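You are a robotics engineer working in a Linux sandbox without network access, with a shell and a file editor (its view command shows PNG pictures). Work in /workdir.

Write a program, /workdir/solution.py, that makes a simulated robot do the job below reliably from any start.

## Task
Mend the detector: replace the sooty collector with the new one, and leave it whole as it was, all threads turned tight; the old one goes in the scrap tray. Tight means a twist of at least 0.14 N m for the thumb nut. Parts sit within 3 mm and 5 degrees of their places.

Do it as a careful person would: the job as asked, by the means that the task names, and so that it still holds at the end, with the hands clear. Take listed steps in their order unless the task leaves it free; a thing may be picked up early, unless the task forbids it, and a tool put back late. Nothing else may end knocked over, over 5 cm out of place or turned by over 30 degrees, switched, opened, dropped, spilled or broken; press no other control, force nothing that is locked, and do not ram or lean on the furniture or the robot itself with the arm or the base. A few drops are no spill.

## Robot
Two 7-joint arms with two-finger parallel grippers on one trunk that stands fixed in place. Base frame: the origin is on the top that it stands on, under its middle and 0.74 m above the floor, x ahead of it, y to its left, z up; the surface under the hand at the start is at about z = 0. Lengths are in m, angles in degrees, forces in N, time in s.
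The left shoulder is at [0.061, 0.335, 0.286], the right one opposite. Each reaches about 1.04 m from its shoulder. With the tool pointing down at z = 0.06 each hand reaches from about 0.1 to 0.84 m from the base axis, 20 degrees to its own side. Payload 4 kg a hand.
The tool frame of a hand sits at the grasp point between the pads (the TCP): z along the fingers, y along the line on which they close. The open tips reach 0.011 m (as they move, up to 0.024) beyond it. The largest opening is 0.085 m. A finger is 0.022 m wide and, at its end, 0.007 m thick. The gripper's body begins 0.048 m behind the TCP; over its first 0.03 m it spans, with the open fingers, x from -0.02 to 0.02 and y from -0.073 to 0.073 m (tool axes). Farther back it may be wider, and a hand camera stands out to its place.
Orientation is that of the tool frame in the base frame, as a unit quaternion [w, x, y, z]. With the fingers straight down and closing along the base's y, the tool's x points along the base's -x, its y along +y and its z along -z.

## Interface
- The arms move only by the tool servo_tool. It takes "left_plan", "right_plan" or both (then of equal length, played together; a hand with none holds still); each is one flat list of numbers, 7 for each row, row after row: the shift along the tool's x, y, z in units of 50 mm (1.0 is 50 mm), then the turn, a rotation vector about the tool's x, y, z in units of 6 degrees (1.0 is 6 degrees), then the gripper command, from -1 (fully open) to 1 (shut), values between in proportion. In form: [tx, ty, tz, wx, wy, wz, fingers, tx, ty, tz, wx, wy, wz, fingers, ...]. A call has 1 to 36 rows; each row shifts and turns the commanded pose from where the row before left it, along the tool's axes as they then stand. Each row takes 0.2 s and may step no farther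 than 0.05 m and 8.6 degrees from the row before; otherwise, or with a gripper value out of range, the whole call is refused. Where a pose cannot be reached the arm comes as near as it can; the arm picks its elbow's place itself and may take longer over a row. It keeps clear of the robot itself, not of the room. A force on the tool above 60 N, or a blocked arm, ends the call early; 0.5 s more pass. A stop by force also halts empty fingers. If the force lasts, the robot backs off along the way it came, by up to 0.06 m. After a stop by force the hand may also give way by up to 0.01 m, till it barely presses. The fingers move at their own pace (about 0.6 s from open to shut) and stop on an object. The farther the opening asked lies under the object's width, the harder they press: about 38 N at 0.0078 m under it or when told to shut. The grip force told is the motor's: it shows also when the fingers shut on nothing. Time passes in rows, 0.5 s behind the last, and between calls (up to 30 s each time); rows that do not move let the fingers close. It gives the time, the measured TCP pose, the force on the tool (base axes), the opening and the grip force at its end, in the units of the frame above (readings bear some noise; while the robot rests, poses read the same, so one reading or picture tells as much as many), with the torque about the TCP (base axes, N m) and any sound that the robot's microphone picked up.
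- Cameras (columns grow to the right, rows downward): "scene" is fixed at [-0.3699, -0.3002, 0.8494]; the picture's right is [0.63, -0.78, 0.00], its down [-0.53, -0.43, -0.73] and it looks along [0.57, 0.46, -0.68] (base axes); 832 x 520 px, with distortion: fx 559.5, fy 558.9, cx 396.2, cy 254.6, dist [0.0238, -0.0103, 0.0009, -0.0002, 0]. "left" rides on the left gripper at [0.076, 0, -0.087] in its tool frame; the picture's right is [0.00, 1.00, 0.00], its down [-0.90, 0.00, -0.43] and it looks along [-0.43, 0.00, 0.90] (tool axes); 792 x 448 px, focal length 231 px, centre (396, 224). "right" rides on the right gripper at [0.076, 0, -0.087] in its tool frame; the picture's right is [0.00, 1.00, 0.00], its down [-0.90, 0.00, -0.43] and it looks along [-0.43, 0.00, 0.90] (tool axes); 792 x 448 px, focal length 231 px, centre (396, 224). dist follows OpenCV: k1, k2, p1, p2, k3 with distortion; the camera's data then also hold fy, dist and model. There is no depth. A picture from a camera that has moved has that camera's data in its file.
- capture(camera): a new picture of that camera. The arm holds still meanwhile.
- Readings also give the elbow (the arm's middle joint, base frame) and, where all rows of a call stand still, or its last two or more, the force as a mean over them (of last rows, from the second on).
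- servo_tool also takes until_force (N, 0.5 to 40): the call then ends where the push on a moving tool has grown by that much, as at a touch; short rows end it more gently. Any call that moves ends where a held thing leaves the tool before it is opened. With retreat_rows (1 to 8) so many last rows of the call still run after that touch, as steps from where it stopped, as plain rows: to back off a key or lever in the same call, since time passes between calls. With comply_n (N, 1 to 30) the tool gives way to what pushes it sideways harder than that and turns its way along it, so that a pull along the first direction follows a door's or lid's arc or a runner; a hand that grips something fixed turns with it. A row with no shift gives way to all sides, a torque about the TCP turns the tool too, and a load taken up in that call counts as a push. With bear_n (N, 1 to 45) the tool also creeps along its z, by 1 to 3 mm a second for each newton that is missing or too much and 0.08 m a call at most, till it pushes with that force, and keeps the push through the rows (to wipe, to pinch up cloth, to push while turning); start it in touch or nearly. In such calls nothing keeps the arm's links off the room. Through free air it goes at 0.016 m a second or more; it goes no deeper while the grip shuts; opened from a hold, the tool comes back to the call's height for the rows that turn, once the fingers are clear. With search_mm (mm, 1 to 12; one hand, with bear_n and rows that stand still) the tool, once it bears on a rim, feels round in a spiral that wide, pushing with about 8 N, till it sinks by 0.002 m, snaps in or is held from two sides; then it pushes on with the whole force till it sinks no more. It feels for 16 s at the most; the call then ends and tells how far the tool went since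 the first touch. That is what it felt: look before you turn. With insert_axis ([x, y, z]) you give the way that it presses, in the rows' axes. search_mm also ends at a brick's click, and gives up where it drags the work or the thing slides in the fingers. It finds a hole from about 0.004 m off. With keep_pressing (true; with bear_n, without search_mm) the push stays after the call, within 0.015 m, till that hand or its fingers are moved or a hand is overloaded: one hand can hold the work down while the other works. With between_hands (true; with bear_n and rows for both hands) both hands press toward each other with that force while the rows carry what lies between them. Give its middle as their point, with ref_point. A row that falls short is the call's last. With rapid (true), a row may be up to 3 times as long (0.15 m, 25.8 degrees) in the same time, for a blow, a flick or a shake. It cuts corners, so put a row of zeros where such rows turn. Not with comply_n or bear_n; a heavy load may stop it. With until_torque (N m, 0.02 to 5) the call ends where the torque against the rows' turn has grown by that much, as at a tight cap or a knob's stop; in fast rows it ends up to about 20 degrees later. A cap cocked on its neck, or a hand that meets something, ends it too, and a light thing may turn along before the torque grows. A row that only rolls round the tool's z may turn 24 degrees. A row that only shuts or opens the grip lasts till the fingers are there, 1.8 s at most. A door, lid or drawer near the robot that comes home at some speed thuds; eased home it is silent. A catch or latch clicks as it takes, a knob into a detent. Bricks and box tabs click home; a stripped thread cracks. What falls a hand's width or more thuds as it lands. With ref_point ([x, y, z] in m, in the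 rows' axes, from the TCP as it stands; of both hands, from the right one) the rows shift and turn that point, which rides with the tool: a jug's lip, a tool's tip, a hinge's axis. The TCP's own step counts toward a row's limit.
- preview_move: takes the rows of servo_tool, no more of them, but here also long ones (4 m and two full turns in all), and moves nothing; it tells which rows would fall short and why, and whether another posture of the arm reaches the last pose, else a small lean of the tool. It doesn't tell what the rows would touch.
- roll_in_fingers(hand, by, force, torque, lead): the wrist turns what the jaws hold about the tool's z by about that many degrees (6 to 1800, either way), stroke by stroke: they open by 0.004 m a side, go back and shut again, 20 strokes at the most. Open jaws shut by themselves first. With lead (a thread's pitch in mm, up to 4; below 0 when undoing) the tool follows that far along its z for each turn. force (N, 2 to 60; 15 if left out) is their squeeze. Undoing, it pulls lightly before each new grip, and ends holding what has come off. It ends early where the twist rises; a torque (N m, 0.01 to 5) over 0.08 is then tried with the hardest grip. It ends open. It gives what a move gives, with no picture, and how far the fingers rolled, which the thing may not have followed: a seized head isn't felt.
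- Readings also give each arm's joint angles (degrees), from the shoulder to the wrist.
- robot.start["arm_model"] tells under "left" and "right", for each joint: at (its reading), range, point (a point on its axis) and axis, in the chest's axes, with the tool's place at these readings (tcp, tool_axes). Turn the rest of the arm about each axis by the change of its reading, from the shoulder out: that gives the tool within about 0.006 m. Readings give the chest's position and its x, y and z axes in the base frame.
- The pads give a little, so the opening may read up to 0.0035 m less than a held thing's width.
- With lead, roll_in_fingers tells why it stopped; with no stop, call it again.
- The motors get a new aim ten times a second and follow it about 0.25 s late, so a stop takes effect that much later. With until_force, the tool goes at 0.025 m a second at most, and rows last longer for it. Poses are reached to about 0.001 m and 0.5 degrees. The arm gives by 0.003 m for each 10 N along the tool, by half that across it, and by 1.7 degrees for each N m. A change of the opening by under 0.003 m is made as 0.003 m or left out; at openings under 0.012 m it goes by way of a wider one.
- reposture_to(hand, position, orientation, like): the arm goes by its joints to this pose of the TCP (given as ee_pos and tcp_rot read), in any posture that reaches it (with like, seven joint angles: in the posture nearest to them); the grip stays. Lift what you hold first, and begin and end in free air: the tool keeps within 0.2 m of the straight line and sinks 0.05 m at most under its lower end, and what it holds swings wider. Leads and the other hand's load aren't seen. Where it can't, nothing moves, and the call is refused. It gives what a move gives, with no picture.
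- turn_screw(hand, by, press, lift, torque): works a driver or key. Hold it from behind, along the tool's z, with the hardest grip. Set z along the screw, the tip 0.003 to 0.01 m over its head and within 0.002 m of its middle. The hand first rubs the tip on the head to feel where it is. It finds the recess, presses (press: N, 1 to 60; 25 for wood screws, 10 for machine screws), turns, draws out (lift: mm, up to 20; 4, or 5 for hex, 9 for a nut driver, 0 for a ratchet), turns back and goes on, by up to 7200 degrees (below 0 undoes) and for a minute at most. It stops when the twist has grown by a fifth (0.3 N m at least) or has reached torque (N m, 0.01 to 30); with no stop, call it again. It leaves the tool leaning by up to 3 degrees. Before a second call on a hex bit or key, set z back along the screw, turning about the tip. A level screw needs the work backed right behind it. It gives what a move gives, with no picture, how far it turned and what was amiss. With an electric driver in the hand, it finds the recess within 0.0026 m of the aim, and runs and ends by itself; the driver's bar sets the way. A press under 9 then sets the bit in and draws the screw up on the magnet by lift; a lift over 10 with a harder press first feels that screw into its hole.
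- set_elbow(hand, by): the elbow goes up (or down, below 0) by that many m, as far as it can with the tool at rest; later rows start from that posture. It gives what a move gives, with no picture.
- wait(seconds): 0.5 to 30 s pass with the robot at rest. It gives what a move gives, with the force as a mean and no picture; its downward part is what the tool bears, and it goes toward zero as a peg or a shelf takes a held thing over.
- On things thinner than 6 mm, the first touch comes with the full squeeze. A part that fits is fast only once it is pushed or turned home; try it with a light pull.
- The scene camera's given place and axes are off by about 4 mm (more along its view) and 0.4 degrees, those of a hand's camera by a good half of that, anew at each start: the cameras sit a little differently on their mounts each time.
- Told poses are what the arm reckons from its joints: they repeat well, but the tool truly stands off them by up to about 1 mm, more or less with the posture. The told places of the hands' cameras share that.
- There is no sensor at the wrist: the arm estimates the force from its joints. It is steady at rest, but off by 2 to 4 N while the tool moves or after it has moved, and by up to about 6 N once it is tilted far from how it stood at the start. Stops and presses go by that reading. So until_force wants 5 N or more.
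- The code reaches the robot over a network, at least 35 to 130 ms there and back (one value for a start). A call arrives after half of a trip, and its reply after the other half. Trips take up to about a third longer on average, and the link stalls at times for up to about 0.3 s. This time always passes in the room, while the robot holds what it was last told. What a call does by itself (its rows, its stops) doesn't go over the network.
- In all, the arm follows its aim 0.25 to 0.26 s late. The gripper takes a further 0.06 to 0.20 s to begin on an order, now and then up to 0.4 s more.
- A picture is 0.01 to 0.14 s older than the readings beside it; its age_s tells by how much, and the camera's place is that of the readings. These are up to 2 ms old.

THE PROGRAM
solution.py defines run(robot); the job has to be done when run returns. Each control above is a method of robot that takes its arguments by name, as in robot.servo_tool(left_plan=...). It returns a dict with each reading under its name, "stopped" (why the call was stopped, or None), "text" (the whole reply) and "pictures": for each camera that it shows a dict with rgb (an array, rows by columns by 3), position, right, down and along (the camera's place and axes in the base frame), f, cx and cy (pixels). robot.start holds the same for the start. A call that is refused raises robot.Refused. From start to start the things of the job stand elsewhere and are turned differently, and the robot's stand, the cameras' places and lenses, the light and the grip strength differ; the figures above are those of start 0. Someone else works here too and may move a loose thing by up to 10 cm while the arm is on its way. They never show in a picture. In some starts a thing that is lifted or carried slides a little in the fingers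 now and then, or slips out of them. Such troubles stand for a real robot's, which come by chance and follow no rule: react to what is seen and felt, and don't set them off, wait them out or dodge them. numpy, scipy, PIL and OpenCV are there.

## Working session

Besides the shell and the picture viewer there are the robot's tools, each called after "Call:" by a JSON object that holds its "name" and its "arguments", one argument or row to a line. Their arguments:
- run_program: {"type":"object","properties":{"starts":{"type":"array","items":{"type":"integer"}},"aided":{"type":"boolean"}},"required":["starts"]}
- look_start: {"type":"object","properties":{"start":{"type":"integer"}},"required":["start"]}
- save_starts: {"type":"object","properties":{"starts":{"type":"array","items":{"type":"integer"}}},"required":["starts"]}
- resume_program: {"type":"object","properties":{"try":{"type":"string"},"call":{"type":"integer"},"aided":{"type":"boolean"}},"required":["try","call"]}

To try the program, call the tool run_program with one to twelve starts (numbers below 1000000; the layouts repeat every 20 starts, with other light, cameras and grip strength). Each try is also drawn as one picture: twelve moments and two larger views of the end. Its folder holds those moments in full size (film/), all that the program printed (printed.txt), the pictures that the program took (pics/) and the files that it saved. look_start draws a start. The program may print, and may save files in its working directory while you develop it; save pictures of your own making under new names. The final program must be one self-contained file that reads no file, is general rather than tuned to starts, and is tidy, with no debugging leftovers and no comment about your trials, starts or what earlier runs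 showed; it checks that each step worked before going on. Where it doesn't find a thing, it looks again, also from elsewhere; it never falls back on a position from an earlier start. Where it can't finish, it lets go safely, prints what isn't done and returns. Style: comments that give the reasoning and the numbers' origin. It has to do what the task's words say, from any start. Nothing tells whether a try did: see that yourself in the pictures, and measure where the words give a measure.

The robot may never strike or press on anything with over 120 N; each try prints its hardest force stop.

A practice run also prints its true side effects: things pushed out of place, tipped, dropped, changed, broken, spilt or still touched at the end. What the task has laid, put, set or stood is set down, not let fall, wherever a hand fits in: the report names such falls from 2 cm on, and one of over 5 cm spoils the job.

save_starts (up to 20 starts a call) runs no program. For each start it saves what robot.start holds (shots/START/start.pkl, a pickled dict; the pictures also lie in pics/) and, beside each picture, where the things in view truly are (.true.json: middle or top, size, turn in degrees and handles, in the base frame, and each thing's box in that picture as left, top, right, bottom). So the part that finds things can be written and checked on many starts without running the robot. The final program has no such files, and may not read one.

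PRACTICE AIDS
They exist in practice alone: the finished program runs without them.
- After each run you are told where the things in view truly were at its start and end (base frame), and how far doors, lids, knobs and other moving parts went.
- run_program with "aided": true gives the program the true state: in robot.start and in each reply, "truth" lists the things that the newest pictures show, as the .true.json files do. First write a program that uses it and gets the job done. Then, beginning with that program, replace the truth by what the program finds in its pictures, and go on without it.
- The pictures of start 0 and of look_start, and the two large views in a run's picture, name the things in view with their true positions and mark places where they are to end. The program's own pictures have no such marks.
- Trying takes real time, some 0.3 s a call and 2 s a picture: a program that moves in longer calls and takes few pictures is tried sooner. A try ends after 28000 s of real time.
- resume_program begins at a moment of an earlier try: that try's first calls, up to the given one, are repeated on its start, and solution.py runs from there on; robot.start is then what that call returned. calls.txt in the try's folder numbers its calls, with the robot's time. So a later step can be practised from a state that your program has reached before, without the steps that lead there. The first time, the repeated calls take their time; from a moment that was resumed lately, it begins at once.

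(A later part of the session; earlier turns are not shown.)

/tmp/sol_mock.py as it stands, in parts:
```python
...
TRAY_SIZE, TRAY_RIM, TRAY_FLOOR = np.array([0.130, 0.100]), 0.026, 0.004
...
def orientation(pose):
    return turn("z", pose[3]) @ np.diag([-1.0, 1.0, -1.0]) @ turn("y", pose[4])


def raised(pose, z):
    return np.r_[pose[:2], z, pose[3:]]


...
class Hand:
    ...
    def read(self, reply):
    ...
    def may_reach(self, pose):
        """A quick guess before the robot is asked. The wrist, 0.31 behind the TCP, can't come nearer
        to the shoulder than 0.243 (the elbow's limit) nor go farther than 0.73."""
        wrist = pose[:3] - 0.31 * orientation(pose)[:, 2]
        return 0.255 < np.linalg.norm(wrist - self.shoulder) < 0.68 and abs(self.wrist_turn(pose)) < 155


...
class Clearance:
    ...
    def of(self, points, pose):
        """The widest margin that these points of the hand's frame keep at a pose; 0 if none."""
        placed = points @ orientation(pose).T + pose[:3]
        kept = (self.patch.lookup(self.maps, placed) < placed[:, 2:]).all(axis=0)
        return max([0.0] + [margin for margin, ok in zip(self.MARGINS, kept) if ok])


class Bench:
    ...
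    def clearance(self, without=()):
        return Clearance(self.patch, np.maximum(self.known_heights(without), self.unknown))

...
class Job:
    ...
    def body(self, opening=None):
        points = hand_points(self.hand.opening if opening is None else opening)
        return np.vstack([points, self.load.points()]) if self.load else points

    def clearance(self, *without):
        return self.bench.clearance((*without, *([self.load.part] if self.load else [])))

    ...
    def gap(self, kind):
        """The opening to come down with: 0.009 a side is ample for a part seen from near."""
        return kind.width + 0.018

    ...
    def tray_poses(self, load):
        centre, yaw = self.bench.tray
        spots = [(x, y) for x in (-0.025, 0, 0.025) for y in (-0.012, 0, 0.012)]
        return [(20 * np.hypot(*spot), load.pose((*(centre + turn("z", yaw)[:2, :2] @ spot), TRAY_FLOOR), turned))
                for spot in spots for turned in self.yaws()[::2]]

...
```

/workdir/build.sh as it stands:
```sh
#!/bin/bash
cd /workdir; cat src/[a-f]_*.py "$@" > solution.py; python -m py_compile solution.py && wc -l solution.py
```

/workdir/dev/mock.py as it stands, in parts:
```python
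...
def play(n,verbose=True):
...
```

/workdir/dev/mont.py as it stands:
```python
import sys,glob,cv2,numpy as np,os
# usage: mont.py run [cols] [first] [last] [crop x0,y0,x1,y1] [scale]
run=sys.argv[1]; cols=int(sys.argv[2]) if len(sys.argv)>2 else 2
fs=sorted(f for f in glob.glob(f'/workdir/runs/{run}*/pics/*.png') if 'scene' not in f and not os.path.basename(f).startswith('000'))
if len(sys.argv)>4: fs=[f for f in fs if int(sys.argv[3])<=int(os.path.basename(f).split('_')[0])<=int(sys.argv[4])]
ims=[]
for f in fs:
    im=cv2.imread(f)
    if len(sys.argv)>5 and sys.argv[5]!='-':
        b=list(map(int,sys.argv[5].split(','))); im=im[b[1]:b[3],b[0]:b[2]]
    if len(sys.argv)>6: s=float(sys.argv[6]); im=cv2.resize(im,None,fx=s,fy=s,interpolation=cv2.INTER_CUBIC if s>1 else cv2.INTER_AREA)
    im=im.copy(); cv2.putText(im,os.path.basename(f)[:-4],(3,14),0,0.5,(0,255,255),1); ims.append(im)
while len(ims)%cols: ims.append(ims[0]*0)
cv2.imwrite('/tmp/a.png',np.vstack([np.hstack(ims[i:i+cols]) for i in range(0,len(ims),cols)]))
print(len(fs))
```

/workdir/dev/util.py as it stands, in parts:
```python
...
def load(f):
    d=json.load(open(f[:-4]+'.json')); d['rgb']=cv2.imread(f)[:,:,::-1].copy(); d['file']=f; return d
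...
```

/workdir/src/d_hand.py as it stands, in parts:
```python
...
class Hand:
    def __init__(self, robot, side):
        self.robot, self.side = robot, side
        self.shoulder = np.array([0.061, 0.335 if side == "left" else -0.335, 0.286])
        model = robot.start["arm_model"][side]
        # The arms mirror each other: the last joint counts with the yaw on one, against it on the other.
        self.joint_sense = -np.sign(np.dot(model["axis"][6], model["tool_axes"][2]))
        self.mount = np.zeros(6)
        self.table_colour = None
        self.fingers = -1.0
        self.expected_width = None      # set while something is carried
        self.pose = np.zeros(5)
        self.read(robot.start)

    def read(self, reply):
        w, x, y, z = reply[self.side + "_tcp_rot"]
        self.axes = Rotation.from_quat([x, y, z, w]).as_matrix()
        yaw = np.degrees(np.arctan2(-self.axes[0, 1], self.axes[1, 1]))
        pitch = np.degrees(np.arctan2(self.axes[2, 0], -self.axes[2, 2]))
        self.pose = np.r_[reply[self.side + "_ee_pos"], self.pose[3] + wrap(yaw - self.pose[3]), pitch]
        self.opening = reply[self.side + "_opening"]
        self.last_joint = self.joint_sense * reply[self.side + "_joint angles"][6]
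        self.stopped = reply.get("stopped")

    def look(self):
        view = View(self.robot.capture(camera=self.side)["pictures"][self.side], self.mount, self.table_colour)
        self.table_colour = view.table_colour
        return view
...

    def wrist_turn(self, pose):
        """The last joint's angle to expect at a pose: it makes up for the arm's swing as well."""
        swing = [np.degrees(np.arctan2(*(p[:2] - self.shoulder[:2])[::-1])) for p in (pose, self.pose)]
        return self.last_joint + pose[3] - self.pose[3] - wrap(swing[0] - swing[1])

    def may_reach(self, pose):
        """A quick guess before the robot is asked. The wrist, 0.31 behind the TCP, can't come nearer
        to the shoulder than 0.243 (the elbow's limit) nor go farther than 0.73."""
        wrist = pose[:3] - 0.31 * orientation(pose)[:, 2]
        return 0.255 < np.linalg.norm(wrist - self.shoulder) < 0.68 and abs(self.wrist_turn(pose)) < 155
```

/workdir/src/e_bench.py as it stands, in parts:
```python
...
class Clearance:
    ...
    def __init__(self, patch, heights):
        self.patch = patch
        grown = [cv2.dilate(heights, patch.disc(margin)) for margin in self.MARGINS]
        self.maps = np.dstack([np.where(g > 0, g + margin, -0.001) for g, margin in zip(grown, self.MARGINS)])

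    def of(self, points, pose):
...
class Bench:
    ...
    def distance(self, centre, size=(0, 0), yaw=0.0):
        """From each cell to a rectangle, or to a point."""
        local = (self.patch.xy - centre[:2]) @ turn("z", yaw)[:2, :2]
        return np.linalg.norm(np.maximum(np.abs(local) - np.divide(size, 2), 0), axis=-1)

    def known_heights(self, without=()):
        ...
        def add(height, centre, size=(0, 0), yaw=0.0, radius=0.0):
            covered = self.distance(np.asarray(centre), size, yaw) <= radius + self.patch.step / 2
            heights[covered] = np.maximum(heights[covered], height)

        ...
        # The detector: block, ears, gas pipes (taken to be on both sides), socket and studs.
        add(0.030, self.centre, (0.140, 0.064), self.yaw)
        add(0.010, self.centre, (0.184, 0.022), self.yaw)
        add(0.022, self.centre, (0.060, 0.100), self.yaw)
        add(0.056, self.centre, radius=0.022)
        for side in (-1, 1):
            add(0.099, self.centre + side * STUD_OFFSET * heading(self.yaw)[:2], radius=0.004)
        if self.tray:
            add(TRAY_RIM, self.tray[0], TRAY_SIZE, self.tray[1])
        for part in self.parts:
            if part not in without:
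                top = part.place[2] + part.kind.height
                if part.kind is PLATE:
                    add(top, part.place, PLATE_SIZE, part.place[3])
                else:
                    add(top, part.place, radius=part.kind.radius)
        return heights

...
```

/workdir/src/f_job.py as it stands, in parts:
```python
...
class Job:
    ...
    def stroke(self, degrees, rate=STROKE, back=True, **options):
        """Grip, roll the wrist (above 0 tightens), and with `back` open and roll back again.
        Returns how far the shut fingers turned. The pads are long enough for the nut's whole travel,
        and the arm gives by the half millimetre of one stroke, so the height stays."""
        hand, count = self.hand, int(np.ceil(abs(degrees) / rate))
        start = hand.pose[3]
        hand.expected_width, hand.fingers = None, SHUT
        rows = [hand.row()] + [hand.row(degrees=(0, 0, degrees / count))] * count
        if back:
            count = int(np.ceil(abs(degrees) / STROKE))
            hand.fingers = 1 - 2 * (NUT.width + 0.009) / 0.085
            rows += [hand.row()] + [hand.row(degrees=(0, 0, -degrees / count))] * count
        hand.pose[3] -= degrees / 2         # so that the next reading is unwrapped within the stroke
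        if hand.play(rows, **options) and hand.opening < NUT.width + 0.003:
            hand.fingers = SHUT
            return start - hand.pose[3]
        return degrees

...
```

```bash
cd /workdir && cat > /tmp/d1.py <<'E'
import sys; sys.path.insert(0,'/workdir/dev')
from mock import *
job=play(0,False)
b=job.bench; load=job.load; h=job.hand
np.set_printoptions(suppress=True)
print(h.pose,load.foot,load.yaw,load.pitch,b.tray)
near=job.clearance(); pts=job.body(job.gap(S.COLLECTOR))
for c,pose in job.tray_poses(load):
    if h.may_reach(pose): print(pose.round(3),[near.of(pts,S.raised(pose,pose[2]+dz)) for dz in(0.002,0.07)], (pts@S.orientation(pose).T+pose[:3])[:,2].min())
E
python /tmp/d1.py
```

```text
0 FAIL scrapping the sooty collector found no clear way to the scrap tray
[  0.13670053   0.13423259   0.114       -0.24806286 -12.        ] [0.00956394 0.         0.04499479] 90.0 -12.000000000000002 (array([ 0.117, -0.165]), np.float64(88.0))
[   0.129   -0.165    0.05  -120.248  -12.   ] [0.0, 0.022] 0.0059999999999999915
[   0.13    -0.14     0.05  -150.248  -12.   ] [0.0, 0.022] 0.005999999999999998
[   0.13    -0.14     0.05  -120.248  -12.   ] [0.0, 0.022] 0.0059999999999999915
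[  0.13   -0.14    0.05  -90.248 -12.   ] [0.0, 0.022] 0.0059999999999999915
[  0.13   -0.14    0.05  -60.248 -12.   ] [0.0, 0.022] 0.0059999999999999915
[   0.118   -0.14     0.05  -150.248  -12.   ] [0.0, 0.022] 0.005999999999999998
[   0.118   -0.14     0.05  -120.248  -12.   ] [0.0, 0.022] 0.0059999999999999915
[  0.118  -0.14    0.05  -90.248 -12.   ] [0.0, 0.022] 0.0059999999999999915
[  0.118  -0.14    0.05  -60.248 -12.   ] [0.0, 0.022] 0.0059999999999999915
[   0.106   -0.14     0.05  -150.248  -12.   ] [0.0, 0.022] 0.005999999999999998
[   0.106   -0.14     0.05  -120.248  -12.   ] [0.0, 0.022] 0.0059999999999999915
[  0.106  -0.14    0.05  -90.248 -12.   ] [0.0, 0.022] 0.0059999999999999915
[  0.106  -0.14    0.05  -60.248 -12.   ] [0.0, 0.022] 0.0059999999999999915
```

```bash
cd /workdir && python - <<'E'
p='src/e_bench.py'; s=open(p).read()
s=s.replace('''            add(TRAY_RIM, self.tray[0], TRAY_SIZE, self.tray[1])
''','''            add(TRAY_RIM, self.tray[0], TRAY_SIZE, self.tray[1])
            heights[self.distance(self.tray[0], TRAY_SIZE - 0.012, self.tray[1]) == 0] = TRAY_FLOOR
''')
s=s.replace('''        self.maps = np.dstack([np.where(g > 0, g + margin, -0.001) for g, margin in zip(grown, self.MARGINS)])
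''','''        # No margin is kept from the table and the tray's floor, since parts are set down on them.
        self.maps = np.dstack([np.where(g > TRAY_FLOOR + 0.001, g + margin, -0.001)
                               for g, margin in zip(grown, self.MARGINS)])
''')
open(p,'w').write(s)
E
(python dev/mock.py 0 1 2 3 4 5 6 2>&1 | cut -c1-250 > /tmp/m1.txt &  python dev/mock.py 7 8 9 10 18 19 2>&1 | cut -c1-250 > /tmp/m2.txt; wait; cat /tmp/m1.txt /tmp/m2.txt)
```

```text
0 OK sim 230s previews 35 bad 0 cpu 19 [('sooty co', [0.12, -0.14])]
1 OK sim 228s previews 35 bad 0 cpu 19 [('sooty co', [0.02, -0.14])]
2 OK sim 222s previews 35 bad 0 cpu 18 [('sooty co', [0.12, -0.16])]
3 OK sim 223s previews 35 bad 0 cpu 18 [('sooty co', [0.12, -0.16])]
4 OK sim 218s previews 35 bad 0 cpu 18 [('sooty co', [0.18, -0.04])]
5 OK sim 219s previews 36 bad 0 cpu 19 [('sooty co', [0.19, -0.06])]
   !! fell short [0.05  0.14  0.046] [ 91.  41.   0. 101.  -0.  38.  -1.]
   !! fell short [0.05 0.14 0.03] [ 91.  43.   0. 101.  -0.  36.  -1.]
6 FAIL taking off the clamp plate found no clear way to the clamp plate
   !! fell short [ 0.226 -0.02   0.067] [ 62.  29.  -0. 123.   0.  28.  13.]
   !! fell short [ 0.226 -0.02   0.036] [ 62.  34.  -0. 124.   0.  22.  13.]
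7 FAIL fitting the insulator ring found no clear way to the detector
8 OK sim 221s previews 35 bad 0 cpu 18 [('sooty co', [0.12, -0.14])]
9 OK sim 213s previews 35 bad 0 cpu 18 [('sooty co', [0.12, -0.16])]
   !! fell short [0.137 0.135 0.158] [80. 31. -0. 94. -0. 55. -6.]
   !! fell short [0.137 0.135 0.126] [80. 33. -0. 97. -0. 50. -6.]
   !! fell short [0.137 0.135 0.116] [80. 34. -0. 97. -0. 49. -6.]
   !! fell short [0.137 0.135 0.121] [80. 34. -0. 97. -0. 49. -6.]
   !! fell short [0.258 0.108 0.046] [65. 42. -0. 99. -0. 39. 24.]
   !! fell short [0.258 0.108 0.03 ] [65. 44. -0. 99. -0. 37. 24.]
   !! fell short [0.138 0.236 0.157] [ 82.  43.  -0.  72.  -0.  66. -30.]
   !! fell short [0.138 0.236 0.126] [ 82.  45.  -0.  74.  -0.  61. -30.]
   !! fell short [0.138 0.236 0.117] [ 82.  45.  -0.  75.  -0.  60. -30.]
   !! fell short [0.138 0.236 0.121] [ 82.  45.  -0.  74.  -0.  61. -30.]
   !! fell short [0.018 0.156 0.068] [ 95.  40.  -0.  96.  -0.  43. -50.]
   !! fell short [0.018 0.156 0.036] [ 95.  44.  -0.  98.  -0.  39. -50.]
10 FAIL screwing on the second nut found no clear way to the detector
18 FAIL screwing on the second nut found no clear way to the detector
   !! fell short [ 0.062 -0.185  0.158] [90. 36.  0. 85.  0. 59. 54.]
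   !! fell short [ 0.062 -0.185  0.126] [90. 38.  0. 87.  0. 55. 54.]
   !! fell short [ 0.062 -0.185  0.116] [90. 39.  0. 88.  0. 53. 54.]
   !! fell short [ 0.062 -0.185  0.121] [90. 38.  0. 88.  0. 54. 54.]
19 FAIL taking off the first nut found no clear way to a free place on the table
```

```bash
cd /workdir && python - <<'E'
p='src/d_hand.py'; s=open(p).read()
s=s.replace('''        self.pose = np.zeros(5)
        self.read(robot.start)
''','''        self.wrist_offset = None
        self.read(robot.start)
''')
a=s.index("        yaw = np.degrees(np.arctan2(-self.axes[0, 1]"); b=s.index("        self.stopped = reply.get")
s=s[:a]+'''        yaw = np.degrees(np.arctan2(-self.axes[0, 1], self.axes[1, 1]))
        pitch = np.degrees(np.arctan2(self.axes[2, 0], -self.axes[2, 2]))
        self.pose = np.r_[reply[self.side + "_ee_pos"], yaw, pitch]
        # The last joint tells which of the yaws a full turn apart this is.
        joint = self.joint_sense * reply[self.side + "_joint angles"][6]
        if self.wrist_offset is not None:
            self.pose[3] += 360 * round((joint - self.wrist_turn(self.pose)) / 360)
        self.wrist_offset = joint - self.pose[3] + self.swing(self.pose)
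        self.opening = reply[self.side + "_opening"]
'''+s[b:]
a=s.index("    def wrist_turn"); b=s.index("    def may_reach")
s=s[:a]+'''    def swing(self, pose):
        return np.degrees(np.arctan2(pose[1] - self.shoulder[1], pose[0] - self.shoulder[0]))

    def wrist_turn(self, pose):
        """The last joint's angle to expect at a pose: it makes up for the arm's swing as well."""
        return self.wrist_offset + pose[3] - self.swing(pose)

'''+s[b:]
open(p,'w').write(s)
p='src/f_job.py'; s=open(p).read()
s=s.replace('''        hand.pose[3] -= degrees / 2         # so that the next reading is unwrapped within the stroke
''','')
open(p,'w').write(s)
E
./build.sh dev/shim.py; (python dev/mock.py 6 7 10 2>&1 | cut -c1-250 > /tmp/m1.txt &  python dev/mock.py  18 19 2>&1 | cut -c1-250 > /tmp/m2.txt; wait; cat /tmp/m1.txt /tmp/m2.txt)
```

```text
1189 solution.py
6 OK sim 253s previews 35 bad 0 cpu 20 [('sooty co', [0.12, -0.16])]
7 OK sim 235s previews 35 bad 0 cpu 19 [('sooty co', [0.12, -0.16])]
10 OK sim 250s previews 36 bad 0 cpu 19 [('sooty co', [0.18, -0.02])]
18 FAIL screwing on the second nut found no clear way to the detector
19 FAIL taking off the clamp plate found no clear way to a free place on the table
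```

Call:
{"name": "run_program", "arguments": {
  "starts": [0,1,5,6],
  "aided": true
}}

```text
start 0: the program ran to its end; ended at 334 s after 164 calls; force stops 0; side effects: none; picture: runs/019_start0/film.png
truly, at the start (base frame, m): new collector middle [0.115, 0.047, 0.022], turned -99.0 degrees; detector chimney middle [0.138, 0.135, 0.083], turned -90.0 degrees; clamp plate middle [0.138, 0.135, 0.085], turned -90.0 degrees; thumb nut middle [0.138, 0.185, 0.097], turned -90.0 degrees; thumb nut middle [0.138, 0.085, 0.097], turned -90.0 degrees; scrap tray top [0.118, -0.165, 0.004], turned -90.0 degrees; leaflet middle [0.392, 0.1, 0.133], turned -102.0 degrees; scrap tray middle [0.118, -0.165, 0.013], turned -90.0 degrees
truly, at the end (base frame, m): insulator ring middle [0.138, 0.135, 0.049], turned -87.0 degrees; new collector middle [0.115, 0.047, 0.022], turned -99.0 degrees; insulator ring middle [0.052, 0.187, 0.007], turned -56.0 degrees; detector chimney middle [0.242, 0.156, 0.033], turned -76.0 degrees; clamp plate middle [0.305, -0.211, 0.005], turned -30.0 degrees; thumb nut middle [0.002, 0.156, 0.007], turned 67.0 degrees; thumb nut middle [0.225, 0.236, 0.007], turned 143.0 degrees; sooty collector middle [0.138, 0.134, 0.07], turned -87.0 degrees; scrap tray top [0.118, -0.165, 0.004], turned -90.0 degrees; leaflet middle [0.392, 0.1, 0.133], turned -102.0 degrees
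The chimney slipped; looking for it.
Stopped while scrapping the sooty collector: could not find the sooty collector.
Not done: scrapping the sooty collector; fitting the new collector; fitting the insulator ring; fitting the chimney; fitting the clamp plate; screwing on the first nut; screwing on the second nut; tightening the first nut again.

start 1: the program ran to its end; ended at 149 s after 72 calls; force stops 0; side effects: none; picture: runs/019_start1/film.png
truly, at the start (base frame, m): new collector middle [0.115, 0.117, 0.022], turned -140.0 degrees; detector chimney middle [0.038, 0.135, 0.083], turned -90.0 degrees; clamp plate middle [0.038, 0.135, 0.085], turned -90.0 degrees; thumb nut middle [0.038, 0.185, 0.097], turned -90.0 degrees; thumb nut middle [0.038, 0.085, 0.097], turned -90.0 degrees; leaflet middle [0.309, 0.256, 0.133], turned -93.0 degrees
truly, at the end (base frame, m): new collector middle [0.115, 0.117, 0.022], turned -140.0 degrees; detector chimney middle [0.038, 0.135, 0.083], turned -90.0 degrees; clamp plate middle [0.038, 0.135, 0.085], turned -90.0 degrees; thumb nut middle [0.038, 0.185, 0.097], turned -90.0 degrees; thumb nut middle [0.13, 0.205, 0.007], turned 22.0 degrees; scrap tray top [0.018, -0.165, 0.004], turned -90.0 degrees; leaflet middle [0.309, 0.256, 0.133], turned -93.0 degrees; scrap tray middle [0.018, -0.165, 0.013], turned -90.0 degrees
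Stopped while taking off the second nut: found no clear way to a place to look from.
Not done: taking off the second nut; taking off the clamp plate; taking off the chimney; taking off the insulator ring; scrapping the sooty collector; fitting the new collector; fitting the insulator ring; fitting the chimney; fitting the clamp plate; screwing on the first nut; screwing on the second nut; tightening the first nut again.

start 5: the program ran to its end; ended at 309 s after 165 calls; force stops 0; side effects: none; picture: runs/019_start5/film.png
truly, at the start (base frame, m): new collector middle [0.056, -0.145, 0.022], turned 26.0 degrees; detector chimney middle [0.138, 0.085, 0.083], turned -90.0 degrees; clamp plate middle [0.138, 0.085, 0.085], turned -90.0 degrees; thumb nut middle [0.138, 0.135, 0.097], turned -90.0 degrees; thumb nut middle [0.138, 0.035, 0.097], turned -90.0 degrees; scrap tray top [0.184, -0.058, 0.004], turned -179.0 degrees; leaflet middle [0.456, 0.03, 0.133], turned -100.0 degrees
truly, at the end (base frame, m): insulator ring middle [0.138, 0.085, 0.049], turned -89.0 degrees; new collector middle [0.056, -0.145, 0.022], turned 26.0 degrees; insulator ring middle [0.138, 0.085, 0.066], turned -90.0 degrees; detector chimney middle [0.033, 0.156, 0.033], turned -90.0 degrees; clamp plate middle [0.338, -0.307, 0.005], turned -105.0 degrees; thumb nut middle [0.241, 0.172, 0.007], turned 88.0 degrees; sooty collector middle [0.139, 0.085, 0.07], turned -89.0 degrees; scrap tray top [0.184, -0.058, 0.004], turned -179.0 degrees; scrap tray middle [0.184, -0.058, 0.013], turned -179.0 degrees
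Stopped while taking off the insulator ring: could not find the insulator ring.
Not done: taking off the insulator ring; scrapping the sooty collector; fitting the new collector; fitting the insulator ring; fitting the chimney; fitting the clamp plate; screwing on the first nut; screwing on the second nut; tightening the first nut again.

start 6: the program ran to its end; ended at 307 s after 145 calls; force stops 0; side effects: none; picture: runs/019_start6/film.png
truly, at the start (base frame, m): new collector middle [0.091, -0.031, 0.022], turned -75.0 degrees; detector chimney middle [0.138, 0.135, 0.083], turned -90.0 degrees; clamp plate middle [0.138, 0.135, 0.085], turned -90.0 degrees; thumb nut middle [0.138, 0.185, 0.097], turned -90.0 degrees; thumb nut middle [0.138, 0.085, 0.097], turned -90.0 degrees; scrap tray top [0.118, -0.165, 0.004], turned -90.0 degrees; leaflet middle [0.304, 0.086, 0.133], turned -86.0 degrees
truly, at the end (base frame, m): insulator ring middle [0.138, 0.135, 0.049], turned -90.0 degrees; new collector middle [0.091, -0.031, 0.022], turned -75.0 degrees; insulator ring middle [0.433, -0.387, 0.007], turned -165.0 degrees; detector chimney middle [0.16, -0.037, 0.033], turned 0.0 degrees; clamp plate middle [0.336, -0.34, 0.005], turned -90.0 degrees; thumb nut middle [0.051, 0.14, 0.007], turned -120.0 degrees; thumb nut middle [0.001, 0.155, 0.007], turned -18.0 degrees; sooty collector middle [0.139, 0.135, 0.07], turned -90.0 degrees; scrap tray top [0.118, -0.165, 0.004], turned -90.0 degrees; leaflet middle [0.304, 0.086, 0.133], turned -86.0 degrees
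Stopped while scrapping the sooty collector: found no clear way to the sooty collector.
Not done: scrapping the sooty collector; fitting the new collector; fitting the insulator ring; fitting the chimney; fitting the clamp plate; screwing on the first nut; screwing on the second nut; tightening the first nut again.
```

```bash
cd /workdir; for s in 0 1; do echo == $s; grep -v "joints allow\|   T " runs/019_start$s/log.txt | cut -c1-230; done
```

```text
== 0
0 t=0 STEP finding the parts
15 t=19 candidate new collector 3.17 [0.1130 0.0465 0.0000 0.0000]
15 t=19 STEP taking off the first nut
20 t=25 sight first thumb nut 1.00 0.95 [0.1370 0.0841 0.0900 89.7]
23 t=28 sight first thumb nut 0.65 0.71 [0.1369 0.0842 0.0900 89.7]
23 t=28 two views first thumb nut [0.1372 0.0840 0.0905 89.7] [0.1369 0.0852 0.1172 -220.7 -0.2549]
39 t=105 off 2304.00
43 t=112 sight first thumb nut 0.98 0.90 [0.2237 0.2351 0.0408 149.7]
43 t=112 in hand first thumb nut [-1.8 -1.2 -0.0 0.0]
45 t=115 set down first thumb nut True [0.2239 0.2344 0.0001 149.7]
47 t=117 STEP taking off the second nut
51 t=122 sight second thumb nut 1.00 0.99 [0.1367 0.1839 0.0900 89.7]
54 t=125 sight second thumb nut 1.00 1.00 [0.1366 0.1843 0.0900 89.7]
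54 t=125 two views second thumb nut [0.1371 0.1839 0.0908 89.7] [0.1369 0.1841 0.1158 -209.5 0.2216]
70 t=210 off 2304.00
74 t=215 sight second thumb nut 0.98 0.89 [0.0001 0.1555 0.0404 89.4]
74 t=215 in hand second thumb nut [-2.0 -1.0 0.0 0.0]
76 t=218 set down second thumb nut True [-0.0006 0.1554 -0.0007 89.8]
78 t=220 STEP taking off the clamp plate
82 t=225 sight clamp plate 0.97 1.00 [0.1371 0.1336 0.0800 89.8]
85 t=229 sight clamp plate 0.87 0.98 [0.1370 0.1331 0.0800 89.7]
85 t=229 two views clamp plate [0.1370 0.1334 0.0804 89.8] [0.1365 0.1345 0.1045 -90.2 0.0002]
90 t=239 sight clamp plate 0.97 0.97 [0.3047 -0.2121 0.0389 149.6]
90 t=239 in hand clamp plate [-2.0 -0.7 0.0 -0.2]
92 t=242 set down clamp plate True [0.3051 -0.2122 0.0002 149.5]
94 t=244 STEP taking off the chimney
98 t=250 sight chimney 0.82 0.79 [0.1366 0.1342 0.0500 89.7]
101 t=254 sight chimney 0.83 0.42 [0.1370 0.1341 0.0499 89.7]
101 t=254 two views chimney [0.1371 0.1339 0.0493 89.7] [0.1364 0.1328 0.1178 -45.0 -0.0439]
107 t=261 sight chimney 0.81 0.75 [0.1364 0.1334 0.0493 89.7]
110 t=264 sight chimney 0.85 0.66 [0.1372 0.1326 0.0485 89.7]
110 t=264 two views chimney [0.1367 0.1332 0.0490 89.7] [0.1361 0.1332 0.1170 -45.5 0.0613]
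115 t=271 sight chimney 0.92 0.58 [0.2416 0.1541 0.0402 59.6]
115 t=271 in hand chimney [-0.2 -1.8 -0.0 0.0]
117 t=275 set down chimney True [0.2417 0.1548 -0.0012 59.6]
119 t=278 STEP taking off the insulator ring
123 t=280 sight insulator ring 0.67 0.56 [0.1358 0.1340 0.0590 89.7]
126 t=284 sight insulator ring 0.53 0.52 [0.1360 0.1340 0.0590 89.7]
126 t=284 two views insulator ring [0.1352 0.1343 0.0605 89.7] [0.1352 0.1344 0.0847 -30.4 0.0505]
131 t=291 sight insulator ring 0.87 0.51 [0.0493 0.1871 0.0405 89.9]
131 t=291 in hand insulator ring [0.4973 -0.4334 -0.1798 0.0000]
133 t=294 set down insulator ring True [0.0502 0.1874 0.0016 89.8]
135 t=296 STEP scrapping the sooty collector
139 t=300 sight sooty collector 0.47 0.47 [0.1378 0.1330 0.0480 89.7]
139 t=300 candidate sooty collector 0.25 [0.2540 0.1050 0.0000 0.0000]
139 t=300 candidate sooty collector 0.18 [0.2165 0.0780 0.0000 0.0000]
139 t=300 candidate sooty collector 0.17 [0.0980 0.0615 0.0000 0.0000]
142 t=304 candidate sooty collector 0.25 [0.2150 0.2160 0.0000 0.0000]
142 t=304 candidate sooty collector 0.24 [0.2855 0.0750 0.0000 0.0000]
142 t=304 candidate sooty collector 0.21 [0.0605 0.1665 0.0000 0.0000]
145 t=307 candidate sooty collector 0.32 [0.3155 0.2355 0.0000 0.0000]
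148 t=310 sight sooty collector 0.46 0.57 [0.3212 0.2282 0.0000 0.0000]
148 t=310 candidate sooty collector 0.26 [0.2135 0.2265 0.0000 0.0000]
148 t=310 candidate sooty collector 0.19 [0.3110 0.2085 0.0000 0.0000]
151 t=315 candidate sooty collector 0.31 [0.1280 0.0270 0.0000 0.0000]
154 t=319 sight sooty collector 0.13 0.17 [0.1188 0.0348 0.0000 0.0000]
154 t=319 candidate sooty collector 0.31 [0.2150 0.2010 0.0000 0.0000]
157 t=322 sight sooty collector 0.20 0.20 [0.2157 0.1901 -0.0000 0.0000]
157 t=322 candidate sooty collector 0.21 [0.1160 0.0210 0.0000 0.0000]
160 t=328 candidate sooty collector 0.23 [0.5240 -0.3645 0.0000 0.0000]
160 t=328 candidate sooty collector 0.20 [0.3950 -0.2610 0.0000 0.0000]
160 t=328 candidate sooty collector 0.15 [0.5330 -0.4020 0.0000 0.0000]
163 t=332 candidate sooty collector 0.19 [0.3020 0.1365 0.0000 0.0000]
163 t=332 candidate sooty collector 0.17 [0.3845 -0.2070 0.0000 0.0000]
163 t=332 candidate sooty collector 0.17 [0.3245 0.2355 0.0000 0.0000]
END T new c[0.115, 0.047, 0.022]y-99.0t0 detec[0.242, 0.156, 0.033]y-76.0t0 clamp[0.305, -0.211, 0.005]y-30.0t0 thumb[0.002, 0.156, 0.007]y67.0t0 thumb[0.225, 0.236, 0.007]y143.0t0
== 1
0 t=0 STEP finding the parts
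15 t=18 candidate new collector 3.81 [0.1145 0.1185 0.0000 0.0000]
15 t=18 STEP taking off the first nut
20 t=23 sight first thumb nut 1.00 0.84 [0.0376 0.0862 0.0900 89.8]
23 t=27 sight first thumb nut 0.97 0.70 [0.0379 0.0861 0.0900 89.8]
23 t=27 two views first thumb nut [0.0377 0.0862 0.0900 89.8] [0.0371 0.0862 0.1168 -158.3 0.1126]
56 t=127 off 2304.00
60 t=132 sight first thumb nut 0.99 0.89 [0.1297 0.2050 0.0407 149.6]
60 t=132 in hand first thumb nut [-0.8 0.5 0.0 0.0]
62 t=135 set down first thumb nut True [0.1295 0.2048 -0.0002 150.1]
64 t=137 STEP taking off the second nut
68 t=143 sight second thumb nut 0.66 0.27 [0.0398 0.1806 0.0900 89.8]
68 t=143 candidate second thumb nut 0.26 [0.0260 0.2310 0.0000 0.0000]
68 t=143 candidate second thumb nut 0.17 [0.0230 0.2160 0.0000 0.0000]
68 t=143 candidate second thumb nut 0.15 [0.0800 0.1755 0.0000 0.0000]
71 t=147 candidate second thumb nut 0.96 [-0.0355 0.2775 0.0000 0.0000]
END T new c[0.115, 0.117, 0.022]y-140.0t0 detec[0.038, 0.135, 0.083]y-90.0t0 clamp[0.038, 0.135, 0.085]y-90.0t0 thumb[0.038, 0.185, 0.097]y-90.0t0 thumb[0.13, 0.205, 0.007]y22.0t0
```

```bash
cd /workdir && for s in 5 6; do echo == $s; grep -v "joints allow\|   T " runs/019_start$s/log.txt | cut -c1-200 | sed -n '/clamp plate/,$p'; done
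```

```text
== 5
85 t=211 STEP taking off the clamp plate
89 t=216 sight clamp plate 0.94 0.88 [0.1395 0.0847 0.0800 90.2]
92 t=219 sight clamp plate 0.83 0.88 [0.1393 0.0842 0.0801 90.0]
92 t=219 two views clamp plate [0.1393 0.0848 0.0818 90.1] [0.1398 0.0853 0.1041 -89.9 0.1619]
97 t=228 sight clamp plate 0.97 0.91 [0.3387 -0.3081 0.0379 75.2]
97 t=228 in hand clamp plate [1.2 0.2 -0.5 0.0]
99 t=231 set down clamp plate True [0.3394 -0.3078 0.0011 75.3]
101 t=234 STEP taking off the chimney
105 t=239 sight chimney 0.71 0.70 [0.1403 0.0850 0.0500 90.1]
108 t=243 sight chimney 0.97 0.83 [0.1390 0.0817 0.0472 90.1]
108 t=243 two views chimney [0.1401 0.0851 0.0506 90.1] [0.1392 0.0862 0.1185 -105.0 0.0000]
111 t=248    preview right hand would fall short: row 3, 4 (row 3: the arm would meet the other arm; short by 0 .013 m and 0.0 degrees; another posture of the arm reaches the last pose)
112 t=248    preview right hand would fall short: row 6, 7, 8 (row 6: the arm would meet the other arm; short b y 0.039 m and 0.0 degrees; another posture of the arm reaches the last pose)
115 t=251 sight chimney 0.92 0.51 [0.0347 0.1551 0.0391 75.0]
115 t=251 in hand chimney [1.2 -1.4 -0.1 0.0]
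117 t=254 set down chimney True [0.0342 0.1548 0.0004 75.0]
119 t=257 STEP taking off the insulator ring
123 t=260 sight insulator ring 0.53 0.56 [0.1398 0.0847 0.0590 90.1]
126 t=263 sight insulator ring 0.47 0.41 [0.1395 0.0842 0.0591 90.1]
130 t=265 sight insulator ring 0.58 0.58 [0.1398 0.0851 0.0591 90.1]
133 t=268 sight insulator ring 0.47 0.42 [0.1396 0.0849 0.0591 90.1]
137 t=271 sight insulator ring 0.59 0.29 [0.1415 0.0907 0.0591 90.1]
137 t=271 candidate insulator ring 0.14 [0.1820 0.0450 0.0000 0.0000]
137 t=271 candidate insulator ring 0.13 [0.1820 0.1275 0.0000 0.0000]
137 t=271 candidate insulator ring 0.12 [0.0485 -0.1815 0.0000 0.0000]
140 t=274 candidate insulator ring 1.00 [0.0005 0.1710 0.0000 0.0000]
143 t=278 sight insulator ring 0.15 0.20 [0.0092 0.1714 0.0000 0.0000]
143 t=278 candidate insulator ring 0.18 [0.1610 0.0045 0.0000 0.0000]
143 t=278 candidate insulator ring 0.18 [0.1790 0.1245 0.0000 0.0000]
146 t=281 candidate insulator ring 0.52 [-0.0055 0.1455 0.0000 0.0000]
149 t=285 sight insulator ring 0.21 0.15 [-0.0000 0.1401 0.0000 0.0000]
149 t=285 candidate insulator ring 0.22 [0.1040 0.0435 0.0000 0.0000]
149 t=285 candidate insulator ring 0.20 [0.3575 -0.1785 0.0000 0.0000]
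152 t=289 candidate insulator ring 1.00 [-0.0085 0.2100 0.0000 0.0000]
155 t=294 sight insulator ring 0.11 0.10 [-0.0114 0.2125 0.0000 0.0000]
155 t=294 candidate insulator ring 0.23 [0.0980 0.1545 0.0000 0.0000]
155 t=294 candidate insulator ring 0.15 [0.0290 0.1785 0.0000 0.0000]
158 t=299 candidate insulator ring 0.21 [0.4610 0.3420 0.0000 0.0000]
158 t=299 candidate insulator ring 0.13 [0.0410 -0.1440 0.0000 0.0000]
158 t=299 candidate insulator ring 0.12 [0.1580 0.1740 0.0000 0.0000]
161 t=303 candidate insulator ring 0.69 [-0.0355 0.1575 0.0000 0.0000]
164 t=307 sight insulator ring 0.11 0.13 [-0.0259 0.1522 0.0000 0.0000]
164 t=307 candidate insulator ring 0.15 [-0.0085 0.1275 0.0000 0.0000]
164 t=307 candidate insulator ring 0.15 [-0.0145 0.1455 0.0000 0.0000]
END T new c[0.056, -0.145, 0.022]y26.0t0 detec[0.033, 0.156, 0.033]y-90.0t0 clamp[0.338, -0.307, 0.005]y-105.0t0 thumb[0.241, 0.172, 0.007]y88.0t0 thumb[0.258, 0.091, 0.007]y30.0t0
== 6
82 t=217 STEP taking off the clamp plate
86 t=222 sight clamp plate 0.96 1.00 [0.1400 0.1351 0.0799 89.7]
89 t=226 sight clamp plate 0.86 0.92 [0.1398 0.1342 0.0798 89.7]
89 t=226 two views clamp plate [0.1398 0.1344 0.0793 89.7] [0.1404 0.1358 0.1043 -90.6 0.0824]
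94 t=236 sight clamp plate 0.91 0.96 [0.3382 -0.3415 0.0373 89.4]
94 t=236 in hand clamp plate [1.3 0.4 -4.1 -0.2]
96 t=239 set down clamp plate True [0.3384 -0.3410 0.0002 89.5]
98 t=242 STEP taking off the chimney
102 t=248 sight chimney 0.61 0.80 [0.1406 0.1351 0.0500 89.7]
105 t=252 sight chimney 0.49 0.58 [0.1406 0.1350 0.0501 89.7]
109 t=254 sight chimney 0.55 0.78 [0.1403 0.1350 0.0501 89.7]
112 t=257 sight chimney 0.51 0.59 [0.1404 0.1351 0.0501 89.7]
112 t=257 two views chimney [0.1403 0.1354 0.0505 89.7] [0.1406 0.1354 0.1174 -89.8 0.0809]
117 t=266 sight chimney 0.89 0.57 [0.1621 -0.0355 0.0392 179.3]
117 t=266 in hand chimney [1.4 0.5 -0.1 0.0]
119 t=269 set down chimney True [0.1624 -0.0353 -0.0002 179.8]
121 t=272 STEP taking off the insulator ring
125 t=275 sight insulator ring 0.59 0.59 [0.1406 0.1354 0.0590 89.7]
128 t=278 sight insulator ring 0.59 0.55 [0.1405 0.1356 0.0590 89.7]
128 t=278 two views insulator ring [0.1405 0.1355 0.0592 89.7] [0.1407 0.1352 0.0849 -0.2296 0.2296]
133 t=289 sight insulator ring 0.91 0.77 [0.4344 -0.3876 0.0395 -0.4054]
133 t=289 in hand insulator ring [1.1 1.1 -0.4 0.0]
135 t=292 set down insulator ring True [0.4347 -0.3872 -0.0005 -0.4046]
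137 t=294 STEP scrapping the sooty collector
141 t=302 sight sooty collector 0.41 0.63 [0.1402 0.1351 0.0480 89.7]
141 t=302 candidate sooty collector 0.32 [0.1400 0.2205 0.0000 0.0000]
144 t=305 sight sooty collector 0.57 0.43 [0.1455 0.2313 0.0000 0.0000]
END T new c[0.091, -0.031, 0.022]y-75.0t0 detec[0.16, -0.037, 0.033]y0.0t0 clamp[0.336, -0.34, 0.005]y-90.0t0 thumb[0.051, 0.14, 0.007]y-120.0t0 thumb[0.001, 0.155, 0.007]y-18.0t0
```

```bash
cd /workdir && ls runs/019_start0/pics | grep png | tr '\n' ' '; python dev/mont.py 019_start0 4 100 160 256,150,536,400 1.75
```

```text
000_left.png 000_right.png 000_scene.png 003_right.png 007_right.png 010_right.png 014_right.png 017_right.png 023_right.png 027_right.png 060_right.png 070_right.png 073_right.png 100_right.png 109_right.png 112_right.png 118_right.png 126_right.png 130_right.png 136_right.png 139_right.png 145_right.png 154_right.png 157_right.png 162_right.png 171_right.png 174_right.png 177_right.png 180_right.png 184_right.png 187_right.png 190_right.png 193_right.png 197_right.png 11
```

View /tmp/a.png

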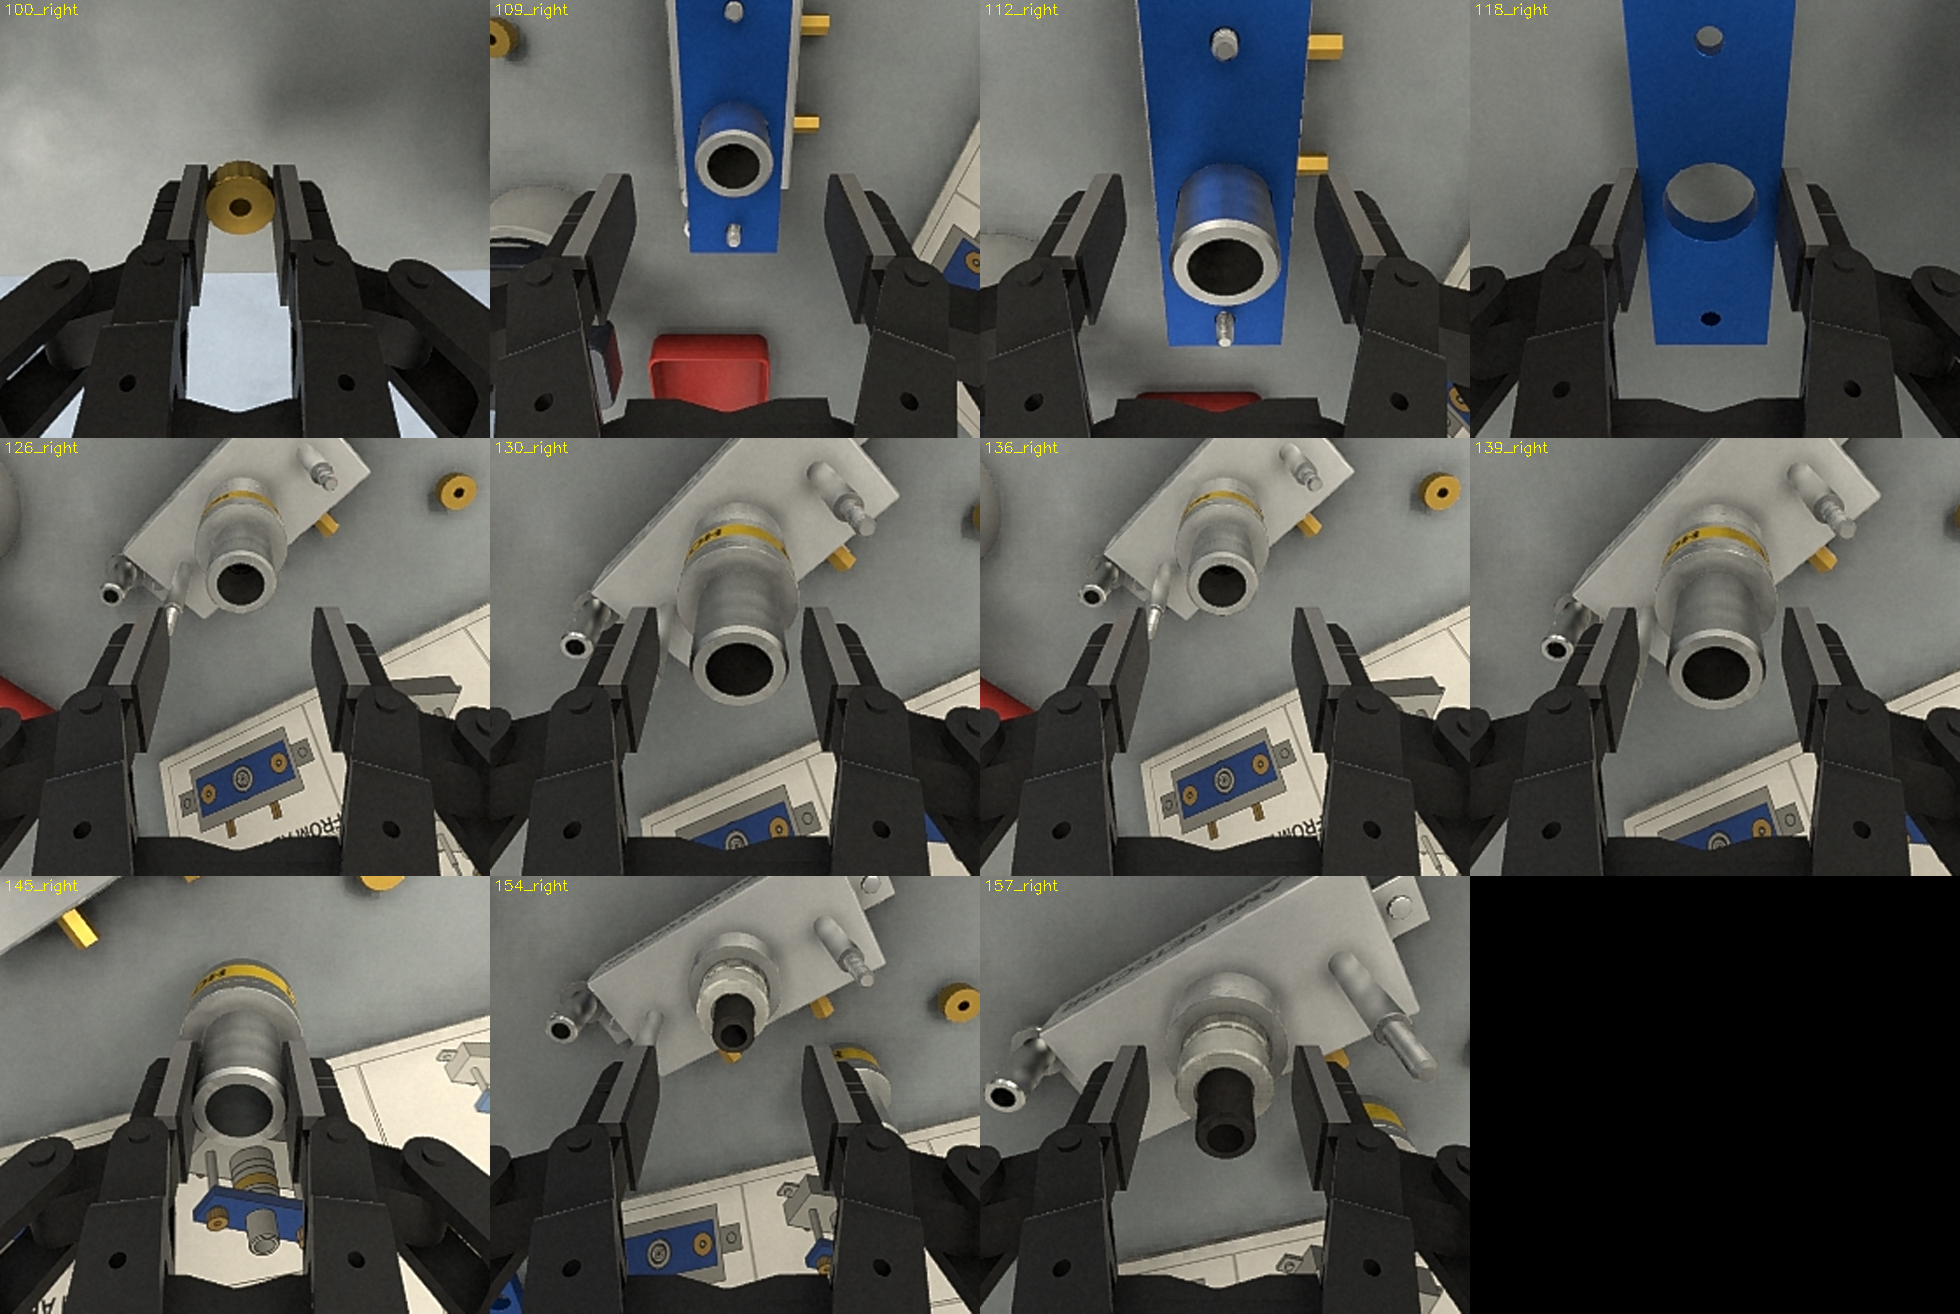

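```bash
cd /workdir && sed -n '/taking off the chimney/,/insulator ring/p' runs/019_start0/log.txt | cut -c1-250; sed -n 126,140p runs/019_start0/calls.txt; python dev/mont.py 019_start1 2 68 200; ls runs/019_start1/pics | grep png | tr '\n' ' '
```

```text
94 t=244 STEP taking off the chimney
      T new c[0.115, 0.047, 0.022]y-99.0t0 detec[0.138, 0.135, 0.083]y-90.0t0 clamp[0.305, -0.211, 0.005]y-30.0t0 thumb[0.002, 0.156, 0.007]y67.0t0 thumb[0.225, 0.236, 0.007]y143.0t0
95    reply ["right joints allow a turn about the tool's z of: [360.0, -130.0]"]
97    reply ["right joints allow a turn about the tool's z of: [260.0, -170.0]"]
98 t=250 sight chimney 0.82 0.79 [0.1366 0.1342 0.0500 89.7]
99    reply ["right joints allow a turn about the tool's z of: [260.0, -180.0]"]
100    reply ["right joints allow a turn about the tool's z of: [260.0, -170.0]"]
101 t=254 sight chimney 0.83 0.42 [0.1370 0.1341 0.0499 89.7]
101 t=254 two views chimney [0.1371 0.1339 0.0493 89.7] [0.1364 0.1328 0.1178 -45.0 -0.0439]
      T detec[0.138, 0.135, 0.083]y-90.0t0
102    reply ["right joints allow a turn about the tool's z of: [260.0, -170.0]"]
103    reply ["right joints allow a turn about the tool's z of: [260.0, -170.0]", 'stopped in row 7 (right hand): the held thing left the tool; the commanded pose is now the measured one']
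104    reply ["right joints allow a turn about the tool's z of: [260.0, -170.0]"]
106    reply ["right joints allow a turn about the tool's z of: [260.0, -180.0]"]
107 t=261 sight chimney 0.81 0.75 [0.1364 0.1334 0.0493 89.7]
108    reply ["right joints allow a turn about the tool's z of: [260.0, -180.0]"]
109    reply ["right joints allow a turn about the tool's z of: [260.0, -170.0]"]
110 t=264 sight chimney 0.85 0.66 [0.1372 0.1326 0.0485 89.7]
110 t=264 two views chimney [0.1367 0.1332 0.0490 89.7] [0.1361 0.1332 0.1170 -45.5 0.0613]
      T detec[0.137, 0.134, 0.083]y-90.0t0
111    reply ["right joints allow a turn about the tool's z of: [260.0, -170.0]"]
112    reply ["right joints allow a turn about the tool's z of: [260.0, -180.0]"]
114    reply ["right joints allow a turn about the tool's z of: [290.0, -140.0]"]
115 t=271 sight chimney 0.92 0.58 [0.2416 0.1541 0.0402 59.6]
115 t=271 in hand chimney [-0.2 -1.8 -0.0 0.0]
      T detec[0.242, 0.156, 0.075]y-76.0t1
116    reply ["right joints allow a turn about the tool's z of: [290.0, -140.0]"]
117    reply ["right joints allow a turn about the tool's z of: [290.0, -140.0]", "stopped in row 8 (right hand): the force on the tool changed by as much as was asked; the commanded pose now lies on the row's line, as far along as the tool got"]
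117 t=275 set down chimney True [0.2417 0.1548 -0.0012 59.6]
      T detec[0.242, 0.156, 0.033]y-76.0t1
118    reply ["right joints allow a turn about the tool's z of: [290.0, -140.0]"]
119    reply ["right joints allow a turn about the tool's z of: [290.0, -140.0]"]
119 t=278 STEP taking off the insulator ring
126 283.9 s capture
127 285.1 s servo_tool
128 287.7 s servo_tool
129 288.4 s preview_move
130 290.7 s servo_tool
131 290.9 s capture
132 291.8 s servo_tool
133 293.8 s servo_tool
134 294.8 s servo_tool
135 296.2 s servo_tool
136 297.4 s servo_tool
137 297.9 s preview_move
138 300.4 s servo_tool
139 300.6 s capture
140 301.3 s preview_move
3
000_left.png 000_right.png 000_scene.png 003_right.png 007_right.png 010_right.png 014_right.png 017_right.png 023_right.png 027_right.png 078_right.png 087_right.png 090_right.png 
```

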